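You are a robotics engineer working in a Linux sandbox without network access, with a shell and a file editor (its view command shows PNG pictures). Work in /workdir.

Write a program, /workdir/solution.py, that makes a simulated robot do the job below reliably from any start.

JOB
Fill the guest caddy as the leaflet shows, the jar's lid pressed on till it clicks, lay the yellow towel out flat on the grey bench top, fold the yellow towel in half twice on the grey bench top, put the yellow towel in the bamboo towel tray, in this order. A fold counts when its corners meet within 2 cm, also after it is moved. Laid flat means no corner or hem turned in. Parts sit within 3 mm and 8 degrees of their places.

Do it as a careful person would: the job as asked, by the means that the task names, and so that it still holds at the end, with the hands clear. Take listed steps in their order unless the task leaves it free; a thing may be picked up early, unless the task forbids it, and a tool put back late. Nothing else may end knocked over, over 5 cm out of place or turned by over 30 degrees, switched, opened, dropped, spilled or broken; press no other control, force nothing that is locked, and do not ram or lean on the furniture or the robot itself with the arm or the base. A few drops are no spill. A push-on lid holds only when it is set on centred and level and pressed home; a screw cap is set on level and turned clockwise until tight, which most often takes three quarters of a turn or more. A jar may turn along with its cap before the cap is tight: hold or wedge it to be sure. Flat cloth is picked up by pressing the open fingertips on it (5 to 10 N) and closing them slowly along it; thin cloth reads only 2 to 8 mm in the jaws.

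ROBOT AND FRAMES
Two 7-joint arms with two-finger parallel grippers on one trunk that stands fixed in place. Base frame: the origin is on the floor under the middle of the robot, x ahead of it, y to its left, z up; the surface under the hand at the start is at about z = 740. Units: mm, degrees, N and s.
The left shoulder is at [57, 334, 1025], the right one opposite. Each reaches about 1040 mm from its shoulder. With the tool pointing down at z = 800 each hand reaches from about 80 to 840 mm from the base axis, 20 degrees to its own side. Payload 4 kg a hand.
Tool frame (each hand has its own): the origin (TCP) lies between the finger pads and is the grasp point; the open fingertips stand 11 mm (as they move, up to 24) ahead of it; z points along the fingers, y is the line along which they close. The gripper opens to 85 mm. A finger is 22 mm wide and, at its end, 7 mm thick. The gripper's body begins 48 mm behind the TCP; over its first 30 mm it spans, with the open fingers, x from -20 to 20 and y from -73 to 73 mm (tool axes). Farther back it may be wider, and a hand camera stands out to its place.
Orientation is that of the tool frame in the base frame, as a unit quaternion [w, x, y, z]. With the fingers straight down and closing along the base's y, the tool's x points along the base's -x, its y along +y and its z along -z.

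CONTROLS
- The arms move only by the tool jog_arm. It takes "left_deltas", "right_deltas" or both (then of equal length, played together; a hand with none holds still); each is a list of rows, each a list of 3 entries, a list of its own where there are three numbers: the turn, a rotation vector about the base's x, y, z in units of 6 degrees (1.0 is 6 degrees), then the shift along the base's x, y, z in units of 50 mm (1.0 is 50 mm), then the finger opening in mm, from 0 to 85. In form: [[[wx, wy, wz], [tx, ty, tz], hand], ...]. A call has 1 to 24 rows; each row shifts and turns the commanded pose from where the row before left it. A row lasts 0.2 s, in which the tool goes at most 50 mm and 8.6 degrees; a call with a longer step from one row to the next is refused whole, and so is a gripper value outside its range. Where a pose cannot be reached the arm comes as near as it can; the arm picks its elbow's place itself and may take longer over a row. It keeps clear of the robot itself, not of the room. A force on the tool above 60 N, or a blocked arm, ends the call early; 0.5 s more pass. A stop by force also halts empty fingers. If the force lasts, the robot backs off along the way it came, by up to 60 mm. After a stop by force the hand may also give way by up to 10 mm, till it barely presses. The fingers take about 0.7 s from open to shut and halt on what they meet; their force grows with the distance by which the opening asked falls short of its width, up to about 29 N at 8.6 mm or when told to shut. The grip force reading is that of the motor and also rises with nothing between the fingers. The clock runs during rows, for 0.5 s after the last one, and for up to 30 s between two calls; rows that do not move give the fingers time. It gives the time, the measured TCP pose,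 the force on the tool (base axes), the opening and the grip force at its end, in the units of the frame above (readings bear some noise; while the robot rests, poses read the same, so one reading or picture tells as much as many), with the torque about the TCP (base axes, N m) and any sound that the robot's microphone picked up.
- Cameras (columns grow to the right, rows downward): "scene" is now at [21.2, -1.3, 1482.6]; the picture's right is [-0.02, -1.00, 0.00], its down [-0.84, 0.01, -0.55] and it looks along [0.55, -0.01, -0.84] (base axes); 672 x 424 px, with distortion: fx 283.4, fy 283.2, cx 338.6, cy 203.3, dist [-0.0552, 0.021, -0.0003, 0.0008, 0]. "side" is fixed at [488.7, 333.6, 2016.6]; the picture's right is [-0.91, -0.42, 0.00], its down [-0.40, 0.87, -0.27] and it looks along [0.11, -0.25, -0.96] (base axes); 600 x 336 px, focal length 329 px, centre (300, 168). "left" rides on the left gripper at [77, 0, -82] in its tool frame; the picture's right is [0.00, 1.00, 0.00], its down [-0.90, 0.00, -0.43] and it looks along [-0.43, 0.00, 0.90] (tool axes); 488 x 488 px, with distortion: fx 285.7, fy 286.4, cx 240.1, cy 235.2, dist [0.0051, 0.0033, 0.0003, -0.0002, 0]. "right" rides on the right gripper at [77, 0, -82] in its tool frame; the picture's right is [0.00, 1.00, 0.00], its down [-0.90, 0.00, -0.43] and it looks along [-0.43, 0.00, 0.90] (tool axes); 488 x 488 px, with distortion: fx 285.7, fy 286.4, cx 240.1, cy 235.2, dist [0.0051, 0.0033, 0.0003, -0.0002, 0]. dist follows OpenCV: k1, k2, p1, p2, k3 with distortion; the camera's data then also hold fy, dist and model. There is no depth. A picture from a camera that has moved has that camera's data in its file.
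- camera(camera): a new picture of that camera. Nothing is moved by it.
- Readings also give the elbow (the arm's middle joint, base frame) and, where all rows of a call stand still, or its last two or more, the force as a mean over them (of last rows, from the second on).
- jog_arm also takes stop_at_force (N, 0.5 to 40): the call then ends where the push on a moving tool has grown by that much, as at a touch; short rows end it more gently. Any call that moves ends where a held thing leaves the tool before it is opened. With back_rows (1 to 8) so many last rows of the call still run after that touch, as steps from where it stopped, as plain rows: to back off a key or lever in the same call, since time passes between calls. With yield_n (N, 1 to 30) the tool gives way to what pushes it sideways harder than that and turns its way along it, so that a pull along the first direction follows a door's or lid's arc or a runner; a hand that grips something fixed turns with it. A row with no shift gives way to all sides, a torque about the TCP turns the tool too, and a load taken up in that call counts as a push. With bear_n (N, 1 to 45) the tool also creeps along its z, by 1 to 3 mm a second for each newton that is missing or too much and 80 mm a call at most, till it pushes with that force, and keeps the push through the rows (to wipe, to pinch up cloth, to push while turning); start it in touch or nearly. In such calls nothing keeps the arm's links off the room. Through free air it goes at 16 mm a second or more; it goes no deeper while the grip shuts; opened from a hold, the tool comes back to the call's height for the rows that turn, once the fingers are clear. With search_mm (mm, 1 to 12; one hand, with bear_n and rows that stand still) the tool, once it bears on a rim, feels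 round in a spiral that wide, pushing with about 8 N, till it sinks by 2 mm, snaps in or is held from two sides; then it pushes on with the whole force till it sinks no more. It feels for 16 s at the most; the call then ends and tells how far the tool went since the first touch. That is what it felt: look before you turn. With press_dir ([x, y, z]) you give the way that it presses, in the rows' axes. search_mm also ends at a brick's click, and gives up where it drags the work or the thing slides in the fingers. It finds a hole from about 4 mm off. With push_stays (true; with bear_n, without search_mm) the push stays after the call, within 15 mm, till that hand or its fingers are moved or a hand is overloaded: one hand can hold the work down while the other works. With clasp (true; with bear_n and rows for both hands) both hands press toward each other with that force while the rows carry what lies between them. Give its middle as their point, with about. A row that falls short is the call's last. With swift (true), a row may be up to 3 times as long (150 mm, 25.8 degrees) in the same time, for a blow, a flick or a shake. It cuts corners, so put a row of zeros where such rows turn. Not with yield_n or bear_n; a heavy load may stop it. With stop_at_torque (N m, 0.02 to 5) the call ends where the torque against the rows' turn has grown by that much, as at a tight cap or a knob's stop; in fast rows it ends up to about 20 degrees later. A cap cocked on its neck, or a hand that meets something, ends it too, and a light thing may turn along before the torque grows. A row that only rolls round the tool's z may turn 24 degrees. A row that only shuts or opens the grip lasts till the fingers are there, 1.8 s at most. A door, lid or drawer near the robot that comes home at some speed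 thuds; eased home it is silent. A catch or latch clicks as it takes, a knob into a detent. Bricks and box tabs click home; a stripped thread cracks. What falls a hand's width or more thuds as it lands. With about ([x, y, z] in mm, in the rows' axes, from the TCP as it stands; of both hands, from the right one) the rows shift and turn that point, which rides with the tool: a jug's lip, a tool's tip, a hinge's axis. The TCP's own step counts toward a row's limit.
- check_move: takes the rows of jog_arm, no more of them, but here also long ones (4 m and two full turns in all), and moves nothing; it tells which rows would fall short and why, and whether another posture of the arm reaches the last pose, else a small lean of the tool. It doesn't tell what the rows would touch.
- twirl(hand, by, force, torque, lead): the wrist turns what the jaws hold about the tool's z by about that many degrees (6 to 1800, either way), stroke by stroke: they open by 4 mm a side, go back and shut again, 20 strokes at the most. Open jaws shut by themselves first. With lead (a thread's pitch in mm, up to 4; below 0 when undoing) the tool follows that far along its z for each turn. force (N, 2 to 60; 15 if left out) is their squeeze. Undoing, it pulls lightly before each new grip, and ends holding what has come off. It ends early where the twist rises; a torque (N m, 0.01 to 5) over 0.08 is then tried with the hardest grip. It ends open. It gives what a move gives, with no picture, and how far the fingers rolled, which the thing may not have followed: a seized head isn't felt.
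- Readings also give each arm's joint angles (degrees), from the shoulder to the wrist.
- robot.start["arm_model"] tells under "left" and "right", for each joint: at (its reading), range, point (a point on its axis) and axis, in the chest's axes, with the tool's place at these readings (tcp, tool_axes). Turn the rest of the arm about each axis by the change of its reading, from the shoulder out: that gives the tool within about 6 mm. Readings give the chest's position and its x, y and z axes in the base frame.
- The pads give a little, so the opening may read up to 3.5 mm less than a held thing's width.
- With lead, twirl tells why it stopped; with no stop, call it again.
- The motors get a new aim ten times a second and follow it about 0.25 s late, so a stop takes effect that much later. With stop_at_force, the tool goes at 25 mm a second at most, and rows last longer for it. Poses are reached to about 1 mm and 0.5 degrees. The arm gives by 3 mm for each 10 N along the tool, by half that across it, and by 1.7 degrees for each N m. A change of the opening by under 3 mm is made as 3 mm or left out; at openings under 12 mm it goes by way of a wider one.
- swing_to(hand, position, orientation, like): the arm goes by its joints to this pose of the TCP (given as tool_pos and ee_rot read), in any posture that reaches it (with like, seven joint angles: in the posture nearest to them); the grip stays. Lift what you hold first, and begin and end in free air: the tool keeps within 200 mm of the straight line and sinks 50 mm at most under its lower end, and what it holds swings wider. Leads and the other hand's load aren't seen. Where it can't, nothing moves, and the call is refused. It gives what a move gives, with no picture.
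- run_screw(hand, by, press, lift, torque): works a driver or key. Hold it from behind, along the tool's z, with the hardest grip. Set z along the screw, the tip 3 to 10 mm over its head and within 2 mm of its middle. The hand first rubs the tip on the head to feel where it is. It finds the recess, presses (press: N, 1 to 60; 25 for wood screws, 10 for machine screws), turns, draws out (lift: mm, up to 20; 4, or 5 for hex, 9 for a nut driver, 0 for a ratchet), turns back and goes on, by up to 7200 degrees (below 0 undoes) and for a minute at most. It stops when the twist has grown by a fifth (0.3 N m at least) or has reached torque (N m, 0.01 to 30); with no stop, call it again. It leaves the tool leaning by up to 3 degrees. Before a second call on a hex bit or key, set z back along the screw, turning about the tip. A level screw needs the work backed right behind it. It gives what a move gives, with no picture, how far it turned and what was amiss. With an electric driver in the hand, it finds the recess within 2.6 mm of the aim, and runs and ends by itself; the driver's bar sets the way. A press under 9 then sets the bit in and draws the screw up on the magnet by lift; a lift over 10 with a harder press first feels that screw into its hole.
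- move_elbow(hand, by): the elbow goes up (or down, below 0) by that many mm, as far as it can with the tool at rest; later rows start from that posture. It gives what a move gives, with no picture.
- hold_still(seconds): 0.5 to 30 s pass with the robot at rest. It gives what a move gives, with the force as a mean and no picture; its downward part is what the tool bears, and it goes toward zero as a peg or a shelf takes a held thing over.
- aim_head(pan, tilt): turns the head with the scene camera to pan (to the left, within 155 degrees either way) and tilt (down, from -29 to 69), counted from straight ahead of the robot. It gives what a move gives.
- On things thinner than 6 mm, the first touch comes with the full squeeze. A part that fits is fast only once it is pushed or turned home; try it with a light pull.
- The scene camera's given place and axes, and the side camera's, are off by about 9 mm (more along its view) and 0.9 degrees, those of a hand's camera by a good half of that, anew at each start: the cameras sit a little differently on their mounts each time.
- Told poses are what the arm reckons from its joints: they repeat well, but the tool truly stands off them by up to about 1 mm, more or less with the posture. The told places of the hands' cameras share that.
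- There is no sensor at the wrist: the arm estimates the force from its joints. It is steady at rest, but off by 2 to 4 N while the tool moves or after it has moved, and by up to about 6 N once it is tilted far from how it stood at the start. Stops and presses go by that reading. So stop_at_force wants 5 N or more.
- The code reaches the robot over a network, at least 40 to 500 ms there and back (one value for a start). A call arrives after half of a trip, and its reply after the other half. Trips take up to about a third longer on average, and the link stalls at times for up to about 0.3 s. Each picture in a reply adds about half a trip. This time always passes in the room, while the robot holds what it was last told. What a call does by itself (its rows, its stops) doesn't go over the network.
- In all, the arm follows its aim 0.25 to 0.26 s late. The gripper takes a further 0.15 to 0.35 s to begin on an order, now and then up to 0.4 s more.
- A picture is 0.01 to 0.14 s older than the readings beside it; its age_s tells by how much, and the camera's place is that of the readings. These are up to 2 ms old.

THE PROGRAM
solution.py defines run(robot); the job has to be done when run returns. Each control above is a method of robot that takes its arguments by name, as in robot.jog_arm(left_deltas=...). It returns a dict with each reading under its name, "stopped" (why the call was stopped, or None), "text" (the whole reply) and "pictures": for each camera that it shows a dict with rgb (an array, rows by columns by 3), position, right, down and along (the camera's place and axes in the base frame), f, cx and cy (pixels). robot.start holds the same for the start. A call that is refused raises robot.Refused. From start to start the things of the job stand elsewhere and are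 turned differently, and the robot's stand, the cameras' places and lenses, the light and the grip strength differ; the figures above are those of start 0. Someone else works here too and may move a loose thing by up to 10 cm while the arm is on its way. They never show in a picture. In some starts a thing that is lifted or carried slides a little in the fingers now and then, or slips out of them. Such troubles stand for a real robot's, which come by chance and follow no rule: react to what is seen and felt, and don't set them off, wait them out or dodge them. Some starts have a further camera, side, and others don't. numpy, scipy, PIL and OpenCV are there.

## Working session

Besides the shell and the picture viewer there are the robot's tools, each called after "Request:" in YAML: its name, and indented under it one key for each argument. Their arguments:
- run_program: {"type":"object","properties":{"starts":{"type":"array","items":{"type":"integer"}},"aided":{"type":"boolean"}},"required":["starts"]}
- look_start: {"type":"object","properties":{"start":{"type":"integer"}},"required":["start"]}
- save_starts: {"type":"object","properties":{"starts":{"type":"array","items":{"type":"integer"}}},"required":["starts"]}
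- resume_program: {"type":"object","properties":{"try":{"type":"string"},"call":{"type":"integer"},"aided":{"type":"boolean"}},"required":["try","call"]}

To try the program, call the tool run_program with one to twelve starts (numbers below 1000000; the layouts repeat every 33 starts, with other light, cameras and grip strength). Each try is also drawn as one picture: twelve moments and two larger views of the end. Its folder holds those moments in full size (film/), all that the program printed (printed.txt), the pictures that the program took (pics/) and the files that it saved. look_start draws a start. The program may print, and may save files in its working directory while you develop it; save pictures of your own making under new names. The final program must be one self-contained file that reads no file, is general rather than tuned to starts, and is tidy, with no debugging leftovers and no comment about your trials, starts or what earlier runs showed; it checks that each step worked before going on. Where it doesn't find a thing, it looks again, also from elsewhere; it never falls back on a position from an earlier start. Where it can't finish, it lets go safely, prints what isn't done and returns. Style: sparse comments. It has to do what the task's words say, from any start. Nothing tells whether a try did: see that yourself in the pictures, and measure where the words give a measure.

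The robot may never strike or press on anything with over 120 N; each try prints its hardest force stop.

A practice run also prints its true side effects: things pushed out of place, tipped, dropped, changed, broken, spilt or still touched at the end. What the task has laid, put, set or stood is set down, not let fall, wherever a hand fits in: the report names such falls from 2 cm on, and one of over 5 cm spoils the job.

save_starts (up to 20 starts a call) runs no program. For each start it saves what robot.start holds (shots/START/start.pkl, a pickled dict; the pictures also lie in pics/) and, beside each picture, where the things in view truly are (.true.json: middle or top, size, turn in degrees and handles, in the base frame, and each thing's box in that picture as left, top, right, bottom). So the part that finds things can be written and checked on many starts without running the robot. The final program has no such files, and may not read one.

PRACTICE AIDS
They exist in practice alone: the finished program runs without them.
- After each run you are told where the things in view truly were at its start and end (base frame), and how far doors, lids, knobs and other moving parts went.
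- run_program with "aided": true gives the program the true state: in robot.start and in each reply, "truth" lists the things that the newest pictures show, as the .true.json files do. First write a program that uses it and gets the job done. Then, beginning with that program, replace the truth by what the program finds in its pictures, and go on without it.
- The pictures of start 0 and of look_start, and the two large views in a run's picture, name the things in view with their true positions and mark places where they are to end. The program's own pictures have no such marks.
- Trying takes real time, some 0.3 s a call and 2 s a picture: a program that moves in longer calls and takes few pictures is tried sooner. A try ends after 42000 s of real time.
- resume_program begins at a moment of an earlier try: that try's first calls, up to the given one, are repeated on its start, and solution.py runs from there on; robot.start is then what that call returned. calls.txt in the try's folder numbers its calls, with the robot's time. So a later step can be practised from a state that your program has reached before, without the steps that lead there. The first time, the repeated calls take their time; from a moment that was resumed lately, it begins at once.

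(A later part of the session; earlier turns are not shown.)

```bash
cd /workdir/dev; cat p40_outline.py p50_cloth.py
```

```text
# ---------------------------------------------------------------- seeing the towel

TOWEL_SHORT, TOWEL_LONG = 294.0, 392.0
Corner = namedtuple("Corner", "p inward angle sides")


class Quad(namedtuple("Quad", "points corners gap")):
    """Far left, near left, near right and far right; corners has None where the outline has no square one."""

    @property
    def sides(self):
        """Lengths of the left, near, right and far side."""
        return np.linalg.norm(np.roll(self.points, -1, 0) - self.points, axis=1)

    @property
    def yaw(self):
        return heading(self.points[0] - self.points[1] + self.points[3] - self.points[2])


def yellowness(rgb, grey):
    """Above 1 for the towel, below 1 for wood; glare pales them both."""
    r, g, b = np.moveaxis(rgb / grey, -1, 0)
    return (np.minimum(r, g) - b) / (np.maximum(r, g) + 0.08) / np.interp(rgb[..., 0], [190, 245], [0.41, 0.315])


def fit_line(points):
    middle = points.mean(0)
    along = np.linalg.svd(points - middle, full_matrices=False)[2][0]
    return middle, along * np.sign(along @ (points[-1] - points[0]))


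def cross(a, b):
    return a[..., 0] * b[..., 1] - a[..., 1] * b[..., 0]


def meet(first, second):
    (p, u), (q, v) = first, second
    return p + u * cross(q - p, v) / cross(u, v)


def see_towel(views, bench, z, cell=1.5):
    """The outline of the largest yellow patch, laid on a level plane."""
    grid = Grid(bench.front - 60, bench.front + BENCH_DEPTH - 60, bench.right, bench.left, cell)
    score, seen = np.zeros(grid.shape), np.zeros(grid.shape, bool)
    for view in views:
        rgb, valid = view.plan(grid, z)
        fresh = valid & ~seen
        score[fresh] = yellowness(rgb[fresh], view.grey(bench))
        seen |= valid
    core = cv2.morphologyEx((score > 1).astype(np.uint8), cv2.MORPH_OPEN, np.ones((3, 3)))
    count, labels = cv2.connectedComponents(cv2.dilate(core, np.ones((5, 5))) & (score > 0.6))
    weight = np.bincount(labels[core > 0], minlength=count)
    if weight.max() * cell ** 2 < 2500:
        return None
    mask = (labels == weight.argmax()).astype(np.uint8)
    cells = max(cv2.findContours(mask, cv2.RETR_EXTERNAL, cv2.CHAIN_APPROX_NONE)[0], key=len)[:, 0, ::-1]
    blind = cv2.dilate((~seen).astype(np.uint8), np.ones((7, 7)), borderValue=1)[tuple(cells.T)] > 0
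    return Outline(gaussian_filter1d(grid.place(cells), 1.2, axis=0, mode="wrap"), blind)


class Outline:
    """The towel's silhouette as an anticlockwise rim with a point at each millimetre; blind marks where sight ends."""

    def __init__(self, rim, blind):
        run = np.cumsum(np.linalg.norm(rim - np.roll(rim, 1, 0), axis=1))
        marks = np.arange(run[0], run[-1])
        self.rim = np.c_[np.interp(marks, run, rim[:, 0]), np.interp(marks, run, rim[:, 1])]
        self.blind = np.interp(marks, run, blind) > 0
        if cross(self.rim, np.roll(self.rim, -1, 0)).sum() < 0:
            self.rim, self.blind = self.rim[::-1], self.blind[::-1]
        self.area = cross(self.rim, np.roll(self.rim, -1, 0)).sum() / 2
        self.middle = self.rim.mean(0)
        self.corners = self.find_corners()

    def depth(self, point):
        """How far inside the silhouette a point lies."""
        return cv2.pointPolygonTest(self.rim.astype(np.float32), tuple(map(float, point[:2])), True)

    def straight_run(self, start, way):
        """The rim points from one of them on, as far as they keep to a line."""
        order = (start + way * np.arange(min(450, len(self.rim) // 2))) % len(self.rim)
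        points, end = self.rim[order], 20
        while end + 5 < len(points) and not self.blind[order[end:end + 5]].any():
            chord = unit(points[end + 5] - points[3])
            if np.abs(cross(points[3:end + 5] - points[3], chord)).max() > 2.5 + end / 70:
                break
            end += 5
        return points[3:end]

    def find_corners(self):
        back, ahead = np.roll(self.rim, 20, 0) - self.rim, np.roll(self.rim, -20, 0) - self.rim
        angles = np.degrees(np.arctan2(cross(ahead, back), (ahead * back).sum(1))) % 360
        sharpest = minimum_filter1d(angles, 31, mode="wrap")
        clear = ~maximum_filter1d(self.blind, 41, mode="wrap")
        corners = []
        for i in np.flatnonzero((angles == sharpest) & (angles < 140) & clear):
            runs = [self.straight_run(i, way) for way in (1, -1)]
            (_, u), (_, v) = lines = [fit_line(run[:50]) for run in runs]
            tip = meet(*lines) if abs(cross(u, v)) > 0.3 else self.rim[i]
            tip = tip if norm(tip - self.rim[i]) < 8 else self.rim[i]
            angle = np.degrees(np.arccos(np.clip(u @ v, -1, 1)))
            corners.append(Corner(tip, heading(u + v), angle, [run[-1] - tip for run in runs]))
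        return corners

    def quad(self, yaw=0.0):
        box = cv2.boxPoints(cv2.minAreaRect(self.rim.astype(np.float32)))
        yaw += wrap(heading(box[1] - box[0]) - yaw, 90)
        points, corners = [], []
        for outward in yaw + np.array([45, 135, 225, 315]):
            tip = self.rim[(self.rim @ toward(outward)[:2]).argmax()]
            corner = next((c for c in self.corners if norm(c.p - tip) < 10 and abs(c.angle - 90) < 20), None)
            points.append(corner.p if corner else tip)
            corners.append(corner)
        polygon = np.float32(points)
        gap = max(abs(cv2.pointPolygonTest(polygon, tuple(p), True)) for p in self.rim[::4].tolist())
        return Quad(np.array(points), corners, np.inf if self.blind.any() else gap)

    def short_hems(self):
        """Pairs of square corners with a short hem between them, which runs anticlockwise."""
        square = [c for c in self.corners if abs(c.angle - 90) < 18]
        return [(a, b) for a, b in itertools.permutations(square, 2) if -30 < norm(b.p - a.p) - TOWEL_SHORT < 12
                and abs(wrap(heading(b.p - a.p) - a.inward + 45)) < 15 and abs(wrap(heading(a.p - b.p) - b.inward - 45)) < 15]


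# ---------------------------------------------------------------- handling cloth

LEANS = {0: 0, 16: 1.6, -16: 1.6, 30: 3, -30: 3}
HOVER = 130.0
PRESS = {"press_dir": [0, 0, -1]}
Spot = namedtuple("Spot", "p height along tilt", defaults=(0.0,))


class Missed(Trouble):
    """The fingers shut on nothing."""


def flat(degrees):
    return toward(degrees)[:2]


class Pinch(namedtuple("Pinch", "p along thickness opening dip follow force corner", defaults=(3.0, 52.0, 0.0, True, 10.0, None))):
    """Fingers that close on the line along, which points into the cloth; the outer one may dip to the bench beside it."""

    @classmethod
    def on_hem(cls, corner, side):
        """A flat layer only gathers along a hem; side is -1 for the one clockwise of the corner's middle line."""
        along = corner.inward + side * corner.angle / 2
        return cls(corner.p + 31 * flat(along) + 11 * flat(along - 90 * side), along, corner=corner)

    @classmethod
    def across(cls, corner):
        """A corner that is creased already gathers across its middle line."""
        depth = np.clip(28 / np.tan(np.radians(corner.angle / 2)), 26, 60)
        return cls(corner.p + depth * flat(corner.inward), corner.inward + 90, 3, 36, 0, False, 7, corner)

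    def spot(self, corner, height, inward):
        """Where the fingertips are when the pinched corner is at a place."""
        turned = inward - self.corner.inward
        return Spot(corner + turn(Z, turned)[:2, :2] @ (self.p - self.corner.p), height, self.along + turned)

    @property
    def sweep(self):
        """The hand follows its outer finger, so that the inner one keeps the rest of the towel in place."""
        return toward(self.along) * self.follow * (self.opening / 2 - 4)


class Hold:
    """A pinch, with the side that the hand faces and its lean about the closing line."""

    def __init__(self, hand, pinch, twist, lean):
        self.hand, self.pinch, self.twist, self.lean = hand, pinch, twist, lean
        down = self.pose(Spot(pinch.p, pinch.thickness + 2, pinch.along), level=pinch.opening > 0)
        R = turn(toward(pinch.along + 90), -np.degrees(pinch.dip / (pinch.opening + 7))) @ down.R
        self.down = Pose(down.apply([0, 0, 24]) - 24 * R[:, 2] - pinch.dip / 2 * Z, R)

    def pose(self, spot, level=False):
        """The tool's pose with the fingertips at a spot; its tilt leans the wrist ahead."""
        R = turn(toward(spot.along + 90), spot.tilt) @ facing(spot.along + self.twist, self.lean)
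        tips = vec(spot.p, self.hand.rig.bench.z + spot.height)
        pose = self.hand.eased(Pose(tips - 24 * R[:, 2], R), R[:, 1] if level else None)
        return pose.shifted(Z * 11 * np.abs(pose.R[2, :2]).sum())

    @property
    def place(self):
        return self.hand.pose.apply([0, 0, 24])[:2]

    @property
    def along(self):
        return self.hand.pose.R[:, 1] * -np.sign(self.twist)


class Fingers:
    """Pinches, carries and drags cloth. A path is a function that gives the spots for a hold."""

    def __init__(self, rig):
        self.rig, self.holds = rig, {}

    def plan(self, pinches, path):
        """The cost of the best holds for the pinches, and those holds with their poses."""
        @functools.cache
        def option(hand, twist, lean):
            if hand in pinches:
                hold = Hold(hand, pinches[hand], twist, lean)
                poses = [hand.eased(hold.down.shifted(HOVER * Z)), hold.down, *map(hold.pose, path(hold))]
                strain, q, _ = hand.route(poses[0], poses[1:], heed=len(pinches) == 1)
            else:
                hold, q = self.holds[hand], hand.joints
                poses = [hand.pose, hand.pose, *map(hold.pose, path(hold))]
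                track = hand.chain.follow(q, poses)
                strain = min(hand.strain(track), 9) if track else np.inf
            return strain, hold, poses, strain < 10 and [hand.chain.body(q) for q in hand.chain.stations(q, poses)]

        hands = [hand for hand in self.rig.hands[::-1] if hand in pinches or hand in self.holds]
        manners = [((twist, lean), cost) for twist in (90, -90) for lean, cost in LEANS.items()]
        choices = itertools.product(*[manners if hand in pinches else [((0, 0), 0)] for hand in hands])
        best, chosen = np.inf, None
        for choice in sorted(choices, key=lambda choice: sum(cost for _, cost in choice)):
            cost = sum(cost for _, cost in choice)
            if cost >= best:
                break
            options = [option(hand, *manner) for hand, (manner, _) in zip(hands, choice)]
            if all(bodies for *_, bodies in options):
                gap = min(map(apart, options[0][3], options[1][3])) if len(hands) == 2 else np.inf
                cost += sum(strain for strain, *_ in options) + max(0, 30 - gap) / 5
                if gap > 12 and cost < best:
                    best, chosen = cost, [(hold, poses) for _, hold, poses, _ in options if hold.hand in pinches]
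        return best, chosen

    def reach(self, path, *choices):
        """Sets the fingers down for the first choice of pinches that comes easily, else for the best one."""
        best, chosen = np.inf, None
        for rank, pinches in enumerate(choices):
            if best > 4 + 3 * rank:
                cost, holds = self.plan(pinches, path)
                if cost + 3 * rank < best:
                    best, chosen = cost + 3 * rank, holds
        if chosen is None:
            raise Trouble("the towel cannot be taken there")
        report("plan", round(best, 1), [(h.hand.name, h.twist, h.lean, h.pinch.opening, h.pinch.p) for h, _ in chosen])
        for hold, poses in chosen:
            other = self.rig.other(hold.hand)
            if other not in self.holds and hold.hand.route(poses[0], poses[1:])[0] >= 10:
                other.park()
            hold.hand.travel(poses[0], poses[1:], grip=hold.pinch.opening)
            self.holds[hold.hand] = hold
        self.rig.move({hold.hand: [hold.down.shifted(30 * Z), hold.down] for hold, _ in chosen}, step=25)
        return [hold for hold, _ in chosen]

    def pinch(self, path, *choices, tries=2):
        holds = self.reach(path, *choices)
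        steps, force = np.linspace(0, 1, 8), holds[0].pinch.force
        for attempt in range(tries):
            for hold in holds if attempt else ():
                hold.hand.shift(15 * Z, grip=10)
                hold.hand.move(hold.down.shifted(15 * Z), grip=hold.pinch.opening)
                hold.hand.move(hold.down)
            self.rig.play({hold.hand: [(hold.hand.pose, hold.pinch.opening)] * 3 for hold in holds}, bear_n=force, **PRESS)
            self.rig.play({hold.hand: [(hold.hand.pose.shifted(went * hold.pinch.sweep), hold.pinch.opening * (1 - shut))
                                       for went, shut in zip([0, *steps, 1], [*steps, 1, 1])] for hold in holds},
                          bear_n=force, **PRESS)
            if self.rig.stopped:
                self.rig.play({hold.hand: [(hold.hand.pose, hold.hand.opening * (1 - shut)) for shut in (*steps, 1)]
                               for hold in holds}, bear_n=force, **PRESS)
            report("pinched", [hold.hand.opening for hold in holds])
            holds = [hold for hold in holds if hold.hand.opening < 2.2]
            if not holds:
                return
        raise Missed("the pinch caught no cloth")

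    def carry(self, path, part=slice(None), step=35, **options):
        self.rig.move({hand: [hold.pose(spot) for spot in path(hold)[part]] for hand, hold in self.holds.items()},
                      step=step, **options)

    def shake(self, by):
        self.rig.play({hand: [(hand.pose.shifted(sign * by), 0) for sign in (1, -1, 1, -1, 0)] for hand in self.holds}, swift=True)

    def release(self, *hands):
        """Undoes the pinch, so that the gathered cloth unrolls outward."""
        holds = [self.holds[hand] for hand in hands]
        ends = {hold: hold.hand.eased(hold.hand.pose.shifted(-norm(hold.pinch.sweep) * unit(hold.along * [1, 1, 0]))) for hold in holds}
        self.rig.play({hold.hand: [(hold.hand.pose.blend(end, t), 16 + t * (hold.pinch.opening - 16)) for t in np.linspace(0, 1, 6)]
                       for hold, end in ends.items()})
        self.withdraw(*hands)

    def withdraw(self, *hands):
        for hand in hands:
            self.holds.pop(hand, None)
        self.rig.move({hand: [hand.pose.shifted(30 * Z), hand.eased(hand.pose.shifted(HOVER * Z))] for hand in hands}, roughly=True)

    def drag(self, strokes, thickness=3.0):
        """Presses shut fingers on the cloth and slides it from one point to another."""
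        def path(hold):
            return [Spot(p, thickness + 2, 0) for p in np.linspace(*strokes[hold.hand], 4)[1:]]

        self.reach(path, {hand: Pinch(start, 0, thickness, 0) for hand, (start, _) in strokes.items()})
        self.carry(path, step=10, bear_n=5, **PRESS)
        self.withdraw(*strokes)

    def slide(self, hand, start, along, stations, thickness):
        """Presses open fingers on a folded cloth and slides it through stations of place and heading."""
        height = thickness - 8

        def path(_):
            return [Spot(place, height, turned) for place, turned in stations]

        hold, = self.reach(path, {hand: Pinch(start, along, thickness, 72, follow=False)})
        hand.stay(6, bear_n=7, **PRESS)
        height = hand.pose.p[2] - hold.down.p[2] + thickness + 2
        self.carry(path, step=12, bear_n=5, **PRESS)
        self.withdraw(hand)
```

```bash
cd /workdir/dev; cat p20_vision.py p25_bench.py p30_parts.py
```

```text
# ---------------------------------------------------------------- pictures

def block(x, y, z):
    return np.array(list(itertools.product(x, y, z)), float)


def gripper_blocks(opening, knuckle_width=20):
    """Corners of convex parts that enclose the gripper, in the tool frame."""
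    half, tip = opening / 2, tip_ahead(opening)
    parts = [block((-21, 21), (-45, 45), (-80, -46)), block((-38, 38), (-45, 45), (-150, -80))]
    for s in (-1, 1):
        knuckle = block((-knuckle_width, knuckle_width), (s * half, s * (half + 27)), (tip - 52, tip - 40))
        parts.append(np.vstack([block((-11, 11), (s * half, s * (half + 8)), (tip,)),
                                block((-11, 11), (s * half, s * (half + 14)), (tip - 40,))]))
        parts.append(np.vstack([knuckle, block((-20, 20), (s * 10, s * (62 + half / 4)), (-80,))]))
    return parts


class View:
    """A picture and the geometry of its camera."""

    def __init__(self, picture, hand=None):
        self.rgb = picture["rgb"].astype(np.float32)
        self.told = Pose(vec(picture["position"]),
                         orthonormal(np.array([picture["right"], picture["down"], picture["along"]]).T))
        self.focal = vec(picture["f"], picture.get("fy", picture["f"]))
        self.centre = vec(picture["cx"], picture["cy"])
        self.dist = vec(picture.get("dist", np.zeros(5)))
        self.hand = hand
        self.free = np.ones(self.rgb.shape[:2], np.uint8)
        if hand:
            self.tool = hand.pose
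            for part in gripper_blocks(hand.opening):
                self.hide(self.tool.apply(part), 14)

    def camera(self, mount=None):
        if self.hand is None:
            return self.told
        mount = self.hand.mount if mount is None else mount
        return self.told @ Pose(mount[:3], turn(mount[3:], 1))

    def project(self, points, mount=None):
        eye = self.camera(mount)
        local = (np.asarray(points, float) - eye.p) @ eye.R
        x, y = np.moveaxis(np.clip(local[..., :2] / np.maximum(local[..., 2:], 5), -2.5, 2.5), -1, 0)
        k1, k2, p1, p2, _ = self.dist
        r = x * x + y * y
        gain = 1 + k1 * r + k2 * r * r
        bent = [x * gain + 2 * p1 * x * y + p2 * (r + 2 * x * x), y * gain + p1 * (r + 2 * y * y) + 2 * p2 * x * y]
        return np.stack(bent, -1) * self.focal + self.centre

    def locate(self, pixels, z):
        """Where the rays through the pixels meet a level plane."""
        eye = self.camera()
        flat = cv2.undistortPoints((np.reshape(pixels, (-1, 1, 2)) - self.centre) / self.focal, np.eye(3), self.dist)
        rays = np.c_[flat[:, 0], np.ones(len(flat))] @ eye.R.T
        return eye.p + rays * ((z - eye.p[2]) / np.minimum(rays[:, 2:], -1e-3))

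    def hide(self, points, margin=2):
        hull = cv2.convexHull(self.project(points).round().astype(np.int32))
        cv2.fillPoly(self.free, [hull], 0)
        cv2.polylines(self.free, [hull], True, 0, margin)

    def read(self, image, pixels, how=cv2.INTER_LINEAR):
        pixels = np.asarray(pixels, np.float32)
        return cv2.remap(image, pixels.reshape(len(pixels), -1, 2), None, how).reshape(pixels.shape[:-1] + image.shape[2:])

    def shows(self, pixels):
        inside = ((pixels > 3) & (pixels < np.array(self.free.shape[::-1]) - 4)).all(-1)
        return inside & (self.read(self.free, pixels, cv2.INTER_NEAREST) > 0)

    def grey(self, bench):
        """The colour in which this picture shows the bench top."""
        grid = Grid(bench.front + 30, bench.front + 580, bench.right + 30, bench.left - 30, 10)
        pixels = self.project(grid.points(bench.z))
        colours = self.read(self.rgb, pixels)[self.shows(pixels)]
        dull = colours[(np.ptp(colours, axis=1) < 0.25 * colours.max(1)) & (colours.max(1) > 50)]
        return np.median(dull if len(dull) > 20 else self.rgb.reshape(-1, 3), axis=0) + 1

    def chroma(self):
        """Hue and saturation as a point in the plane, with the bench's grey at its origin."""
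        hue, saturation, _ = cv2.split(cv2.cvtColor(cv2.blur(self.rgb, (3, 3)) / self.hand.grey, cv2.COLOR_RGB2HSV))
        return np.dstack(cv2.polarToCart(saturation, hue, angleInDegrees=True))

    def edge_distances(self):
        """For each of 8 directions, how many pixels away the nearest edge runs that way."""
        smooth = cv2.GaussianBlur(self.rgb, (0, 0), 0.8)
        dx, dy = cv2.Sobel(smooth, -1, 1, 0), cv2.Sobel(smooth, -1, 0, 1)
        channel = (dx ** 2 + dy ** 2).argmax(2)[..., None]
        dx, dy = (np.take_along_axis(d, channel, 2)[..., 0] for d in (dx, dy))
        edges = cv2.Canny(dx.astype(np.int16), dy.astype(np.int16), 12, 24, L2gradient=True) > 0
        direction = np.degrees(np.arctan2(dy, dx)) + 90
        return np.array([cv2.distanceTransform((~edges | (np.abs(wrap(direction - 22.5 * i, 180)) > 24)).astype(np.uint8),
                                               cv2.DIST_L2, 3) for i in range(8)])

    def edge_match(self, pixels, tangents, slack):
        """How well edges run through the pixels, give or take slack times the tangents' length."""
        direction = np.round(np.arctan2(tangents[..., 1], tangents[..., 0]) * 8 / np.pi).astype(int) % 8
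        column, row = np.moveaxis(np.clip(pixels + 0.5, 0, np.array(self.free.shape[::-1]) - 1).astype(int), -1, 0)
        tolerance = 1 + 0.7 * slack * np.median(np.linalg.norm(tangents[0], axis=-1))
        return 1 / (1 + (self.edge_distances[direction, row, column] / tolerance) ** 2)

    def trace(self, pose, contour, mount=None):
        """A contour's pixels and normals, and which of them are in sight."""
        pixels = self.project(pose.apply(contour[:, :3]), mount)
        normals = (self.project(pose.apply(contour[:, :3] + contour[:, 3:]), mount) - pixels) @ [[0, -1], [1, 0]]
        return pixels, normals / (np.linalg.norm(normals, axis=1, keepdims=True) + 1e-9), self.shows(pixels[None])[0]

    def nearest_edges(self, pixels, normals, reach):
        """The strongest edge within reach along each normal, and whether there is one."""
        steps = np.arange(-reach - 0.75, reach + 0.76, 0.25)
        probes = pixels[:, None] + steps[:, None] * normals[:, None]
        profile = sum(self.read(self.rgb, probes + side * normals[:, None, ::-1] * [1, -1], cv2.INTER_CUBIC) for side in (-1, 0, 1))
        slope = np.linalg.norm(profile[:, 4:] - profile[:, :-4], axis=2) / 3
        before, here, after = slope[:, :-2], slope[:, 1:-1], slope[:, 2:]
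        peaks = here * ((here >= before) & (here >= after)) / (1 + (steps[3:-3] / reach) ** 2)
        at = np.arange(len(pixels)), peaks.argmax(1)
        between = 0.125 * (before[at] - after[at]) / np.minimum(before[at] - 2 * here[at] + after[at], -1e-6)
        return pixels + normals * (steps[3:-3][at[1]] + between)[:, None], peaks[at] > 3

    def plan(self, grid, z):
        """The picture laid out on a level plane, and where it is valid."""
        pixels = self.project(grid.points(z))
        return self.read(self.rgb, pixels), self.shows(pixels)


class Grid:
    """Cells of a plan view; rows run along x and columns along y."""

    def __init__(self, x0, x1, y0, y1, cell):
        self.origin, self.cell = vec(x0, y0), cell
        self.shape = int((x1 - x0) / cell) + 1, int((y1 - y0) / cell) + 1

    def place(self, cells):
        return self.origin + np.asarray(cells, float) * self.cell

    def points(self, z):
        return np.dstack([self.place(np.dstack(np.indices(self.shape))), np.full(self.shape, z)])


def find_bench(views, z=740.0):
    """The bench, from the shadow lines at the foot of its side walls and the drop at its front edge."""
    grid = Grid(30, 900, -900, 900, 3)
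    depth, width = 160, int(BENCH_WIDTH / 3)
    sides = fronts = 0
    for view in views:
        slack = 6 if view.hand else 45
        rgb, valid = view.plan(grid, z)
        light = cv2.GaussianBlur(np.log(rgb.mean(2) + 10), (0, 0), 1.2)
        valid = cv2.erode(valid.astype(np.uint8), np.ones((15, 15)))
        lines = np.cumsum(valid * np.clip(np.minimum(np.roll(light, 7, 1), np.roll(light, -7, 1)) - light, 0, 0.2), 0)
        drops = np.cumsum(valid * np.clip(np.roll(light, -2, 0) - np.roll(light, 2, 0), -0.4, 0.4), 1)
        lines = gaussian_filter1d(maximum_filter1d(lines[depth:] - lines[:-depth], slack // 3 + 1, 1), slack / 6 + 1, 1)
        sides += lines[:, width:] + lines[:, :-width]
        fronts += gaussian_filter1d((drops[:, width:] - drops[:, :-width])[:-depth], slack / 12 + 0.5, 0)
    column = (3 * sides + fronts).max(0).argmax()
    front, right = grid.place([fronts[:, column].argmax(), column])
    return Bench(front, right + BENCH_WIDTH, z)


# ---------------------------------------------------------------- seeing rigid things

def ring(radius, z, x=0.0, y=0.0, count=48):
    angles = (np.arange(count) + 0.5) * 2 * np.pi / count
    return np.c_[x + radius * np.cos(angles), y + radius * np.sin(angles), np.full(count, z)]


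def frame(half_x, half_y, corner, z, y=0.0):
    loop = ring(corner, z, count=24)
    return loop + np.sign(loop) * [half_x - corner, half_y - corner, 0] + [0, y, 0]


def lathe(*profile):
    return np.vstack([ring(radius, z) for radius, z in profile])


def cushion(half_x, half_y, height, edge):
    return np.vstack([frame(half_x - inset, half_y - inset, edge - inset + 0.01, z)
                      for a in np.radians([0, 22, 45, 68, 90]) for inset in [edge * (1 - np.cos(a))]
                      for z in (edge * (1 - np.sin(a)), height - edge * (1 - np.sin(a)))])


def walk(loop, spacing):
    """Evenly spread points on a closed line, each with its tangent."""
    legs = np.roll(loop, -1, 0) - loop
    lengths = np.linalg.norm(legs, axis=1) + 1e-9
    ends = np.cumsum(lengths)
    marks = np.arange(spacing / 2, ends[-1], spacing)
    leg = np.searchsorted(ends, marks)
    tangents = legs[leg] / lengths[leg, None]
    return np.c_[loop[leg] + tangents * (marks - ends[leg] + lengths[leg])[:, None], tangents]


class Shape:
    """Convex solids (lower ones first), edges on top, and points that show the colour. The origin is under its foot."""

    def __init__(self, name, hue, saturation, solids, loops, paint, period=0, outlined=True):
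        self.name, self.solids, self.paint, self.period, self.outlined = name, solids, paint, period, outlined
        self.hue, self.saturation = hue, saturation
        self.points = np.vstack(solids)
        self.size = self.points.max(0)
        self.reach = np.linalg.norm(self.points[:, :2], axis=1).max()
        self.spacing = max(2.5, self.reach / 22)
        self.edges = np.vstack([np.zeros((0, 6)), *[walk(loop, self.spacing) for loop in loops]])

    def contour(self, pose, view):
        """The points and tangents, in the thing's own frame, at which a picture should show edges."""
        found = [self.edges if (view.camera().p - pose.apply(self.size * Z)) @ pose.R[:, 2] > 0 else self.edges[:0]]
        covers = []
        for solid in self.solids[::-1] if self.outlined else ():
            pixels = view.project(pose.apply(solid)).astype(np.float32)
            hull = cv2.convexHull(pixels, returnPoints=False)[:, 0]
            rim = walk(solid[hull], self.spacing)
            for cover in covers:
                rim = rim[[cv2.pointPolygonTest(cover, tuple(p), True) < -2 for p in view.project(pose.apply(rim[:, :3]))]]
            covers.append(pixels[hull])
            found.append(rim)
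        return np.vstack(found)

    def likeness(self, view):
        along, across = np.moveaxis(view.chroma @ turn(Z, self.hue)[:2, :2], -1, 0)
        return np.exp(-((along - self.saturation) / (0.04 + 0.35 * self.saturation)) ** 2
                      - (across / (0.035 + 0.14 * self.saturation)) ** 2).astype(np.float32)

    def distance(self, pose, points):
        """How far points lie from the boxes or cylinders that enclose the solids."""
        local, nearest = pose.inverse().apply(points), np.inf
        for solid in self.solids:
            low, high = solid.min(0), solid.max(0)
            out = np.maximum(low - local, local - high)
            if not self.period:
                out = np.c_[np.linalg.norm(local[:, :2], axis=1) - high[0], out[:, 2]]
            nearest = np.minimum(nearest, np.linalg.norm(np.maximum(out, 0), axis=1) + np.minimum(out.max(1), 0))
        return nearest


def bottle(colour, hue, saturation):
    return Shape(f"{colour} bottle", hue, saturation, [lathe((14.1, 1), (14.1, 58.5), (9.6, 67)), lathe((9.6, 67), (9.6, 79.7))],
                 [ring(9.6, 79.7)], np.vstack([ring(12.5, 61, count=8), ring(11, 54, count=4)]))


def cup(name, hue, saturation, radius, wall, height):
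    return Shape(name, hue, saturation, [lathe((radius, 1), (radius, height))], [ring(radius, height), ring(radius - wall, height)],
                 np.vstack([ring(radius - wall / 2, height, count=10), ring(radius - wall, height - 8, count=6)]))


BOTTLES = [bottle("green", 122, 0.45), bottle("yellow", 46, 0.8), bottle("blue", 210, 0.65), bottle("pink", 349, 0.36)]
JAR = cup("jar", 155, 0.12, 24.1, 3.6, 46.3)
TUMBLER = cup("tumbler", 31, 0.1, 25, 3.3, 78.5)
LID = Shape("lid", 32, 0.4, [lathe((23.9, 6.8), (23.9, 15.3), (22.5, 17))], [], np.vstack([ring(19, 17, count=10), ring(8, 17, count=4)]))
DISH = Shape("soap dish", 155, 0.12, [np.vstack([frame(45.8, 29.8, 7, 2), frame(46, 30, 7, 16.6)])], [frame(42, 26, 2, 17)],
             np.vstack([walk(frame(43, 27, 4, 17), 18)[:, :3]]), 180)
SOAP = Shape("soap", 275, 0.3, [cushion(35.3, 20.4, 24, 6)], [], block((-29, -10, 10, 29), (-14, 0, 14), (23,)), 180)
PARTS = [*BOTTLES, JAR, TUMBLER, LID, DISH, SOAP]

CADDY = Shape("caddy", 26.5, 0.6, [block((-85, 85), (-100, 100), (0, 14)), block((-85, 85), (-28, 100), (14, 26))],
              [frame(85, 64, 0.1, 26, 36), np.array([[-85, -28, 14], [-85, -100, 14], [85, -100, 14], [85, -28, 14.0]]),
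               frame(47, 31, 0.1, 14, -60), ring(24.6, 26, -40, 8), ring(25.6, 26, 40, 8),
               *[ring(radius, 26, x, y) for x in (-60, -20, 20, 60) for radius, y in ((14.6, 70), (4.5, 92.5))]],
              np.vstack([block((-75, -25, 25, 75), (-90, -65, -40), (14,)), block((-77, 0, 77), (-15, 15, 45), (26,)),
                         block((-78, -40, 0, 40, 78), (90,), (26,))]), 360, outlined=False)
FULL_CADDY = Shape("filled caddy", 0, 0, [block((-85, 85), (-100, 100), (0, 38)), block((-75, 75), (-18, 86), (38, 88))], [], None, 360)
BAMBOO = Shape("towel tray", 36, 0.47, [np.vstack([frame(130 - inset, 105 - inset, 13 - inset, z) for inset, z in ((1, 1), (0, 4), (0, 24.5), (1, 27), (3.5, 28))])],
               [frame(123.3, 98.3, 6, 26)], block((-118, -60, 0, 60, 118), (-92, -30, 30, 92), (20,)), 180)

UPRIGHT = np.array([5, 5, 0, 0, 0, 5.0])


class Sighting(namedtuple("Sighting", "pose support colour seen")):
    """A pose, with the shares of its edges that were found, of its colour, and of it that was in sight."""

    @property
    def merit(self):
        return self.support * min(1, self.colour / 0.25) * min(1, self.seen / 0.4)

    @property
    def good(self):
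        return self.merit > 0.52


def solve(residuals, guess, weight):
    """Robust least squares for unknowns that each have a spread of 1 about 0."""
    for _ in range(4):
        error = residuals(guess)
        J = np.column_stack([(residuals(guess + 1e-3 * e) - error) / 1e-3 for e in np.eye(len(guess))])
        trust = weight / (1 + (error / max(0.5, 1.5 * np.median(np.abs(error)))) ** 2)
        guess = guess - np.linalg.solve(J.T * trust @ J + np.eye(len(guess)), J.T @ (trust * error) + guess)
    return guess


def fit(shape, pose, views, spread=UPRIGHT, reaches=(3, 2, 1.5), axes=np.eye(3), mount_spread=()):
    """Draws a pose onto the edges in the pictures; with mount_spread the camera's seat on the hand is fitted too."""
    spread = vec(spread, mount_spread)
    first_mount = views[0].hand.mount

    def state(unknowns):
        change = unknowns * spread
        mount = first_mount + change[6:] if len(mount_spread) else None
        middle = pose.apply(shape.size * Z / 2)
        R = turn(axes @ change[3:6], 1)
        return Pose(middle + axes @ change[:3] + R @ (pose.p - middle), R @ pose.R), mount

    def residuals(unknowns):
        now, mount = state(unknowns)
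        return np.concatenate([((view.project(now.apply(points), mount) - pixels) * normals).sum(1)
                               for view, points, pixels, normals in matches])

    unknowns = np.zeros(len(spread))
    for reach in reaches:
        now, mount = state(unknowns)
        matches, shown, total = [], 0, 0
        for view in views:
            contour = shape.contour(now, view)
            pixels, normals, visible = view.trace(now, contour, mount)
            pixels, found = view.nearest_edges(pixels, normals, reach)
            matches.append((view, *(column[found & visible] for column in (contour[:, :3], pixels, normals))))
            shown, total = shown + visible.sum(), total + len(visible)
        if sum(len(match[1]) for match in matches) < 12:
            return Sighting(pose, 0, 0, 0)
        unknowns = solve(residuals, unknowns, 1.0)
    now, mount = state(unknowns)
    if mount is not None:
        views[0].hand.mount = mount
    colours = np.concatenate([view.read(shape.likeness(view), pixels)[view.shows(pixels)] for view in views
                              for pixels in [view.project(now.apply(shape.paint))[None]]])
    return Sighting(now, (np.abs(residuals(unknowns)) < 0.9).sum() / shown, colours.sum() / max(len(colours), 2), shown / total)


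def search(shape, views, rest, centre=None, radius=np.inf):
    """The best sighting of a thing that lies like the pose rest, but for its place and yaw."""
    bench = views[0].hand.rig.bench
    period = shape.period if abs(rest.R[2, 2]) > 0.9 else 360
    likeness = [shape.likeness(view) for view in views]
    arm = np.linalg.norm(rest.apply(shape.points)[:, :2] - rest.p[:2], axis=1).max()

    def place(candidates, points):
        x, y, yaw = candidates.T[:, :, None].astype(np.float32)
        cos, sin = np.cos(yaw), np.sin(yaw)
        return np.stack([x + cos * points[:, 0] - sin * points[:, 1], y + sin * points[:, 0] + cos * points[:, 1],
                         np.broadcast_to(points[:, 2], (len(x), len(points)))], -1)

    def pose_of(candidate):
        return standing(*candidate[:2], 0, np.degrees(candidate[2])) @ rest

    def score(candidates, contours, step):
        paint = place(candidates, rest.apply(shape.paint))
        sums = np.zeros((4, len(candidates)))
        for view, like, contour in zip(views, likeness, contours):
            pixels = view.project(paint)
            shown = view.shows(pixels)
            sums[:2] += (view.read(like, pixels) * shown).sum(1), shown.sum(1) + 1
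            if len(contour):
                ends = rest.apply(np.vstack([contour[:, :3], contour[:, :3] + contour[:, 3:]]))
                pixels, ahead = np.split(view.project(place(candidates, ends)), 2, axis=1)
                shown = view.shows(pixels)
                sums[2:] += (view.edge_match(pixels, ahead - pixels, step) * shown).sum(1), shown.sum(1) + 0.15 * len(contour)
        return np.sqrt(sums[0] / sums[1]) * (0.2 + sums[2] / np.maximum(sums[3], 1))

    coarse = max(4.0, arm / 9)
    grid = Grid(bench.front, bench.front + 600, bench.right, bench.left, coarse)
    cells = grid.points(rest.apply(shape.paint)[:, 2].mean())
    tinted = sum(view.read(cv2.blur(like, (9, 9)), pixels) * view.shows(pixels)
                 for view, like in zip(views, likeness) for pixels in [view.project(cells)]) > 0.3
    if centre is not None:
        tinted &= np.linalg.norm(cells[..., :2] - centre[:2], axis=2) < radius + arm
    tinted = cv2.dilate(tinted.astype(np.uint8), np.ones((7, 7) if arm < 60 else (1, 1))) > 0
    if centre is not None:
        tinted &= np.linalg.norm(cells[..., :2] - centre[:2], axis=2) < radius + coarse
    yaws = np.arange(0, np.radians(period) + 1e-6, 1.3 * coarse / arm)
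    candidates = np.array([(*cell[:2], yaw) for cell in cells[tinted] for yaw in yaws]).reshape(-1, 3)
    if not len(candidates):
        return Sighting(rest, 0, 0, 0)
    sparse = shape.edges[::len(shape.edges) // 50 + 1] if rest.R[2, 2] > 0.9 else shape.edges[:0]
    scores = np.concatenate([score(candidates[i:i + 5000], [sparse] * len(views), coarse) for i in range(0, len(candidates), 5000)])
    moves = block((-1, 0, 1), (-1, 0, 1), (-1 / arm, 0, 1 / arm) if period else (0,))
    results = []
    for _ in range(6):
        best, step = candidates[scores.argmax()], coarse
        scores[(np.linalg.norm(candidates[:, :2] - best[:2], axis=1) < 2.1 * coarse)
               & (np.abs(wrap(candidates[:, 2] - best[2], np.radians(period or 360))) * arm < 2.8 * coarse)] = -1
        contours = [shape.contour(pose_of(best), view) for view in views]
        while step > 0.6:
            near = score(best + step * moves, contours, step)
            best, step = best + step * moves[near.argmax()], step * 0.7
        results.append((near.max(), best))
    pose = pose_of(max(results, key=lambda result: result[0])[1])
    return fit(shape, pose, views, UPRIGHT * [1, 1, 1, 1, 1, period > 0])
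```

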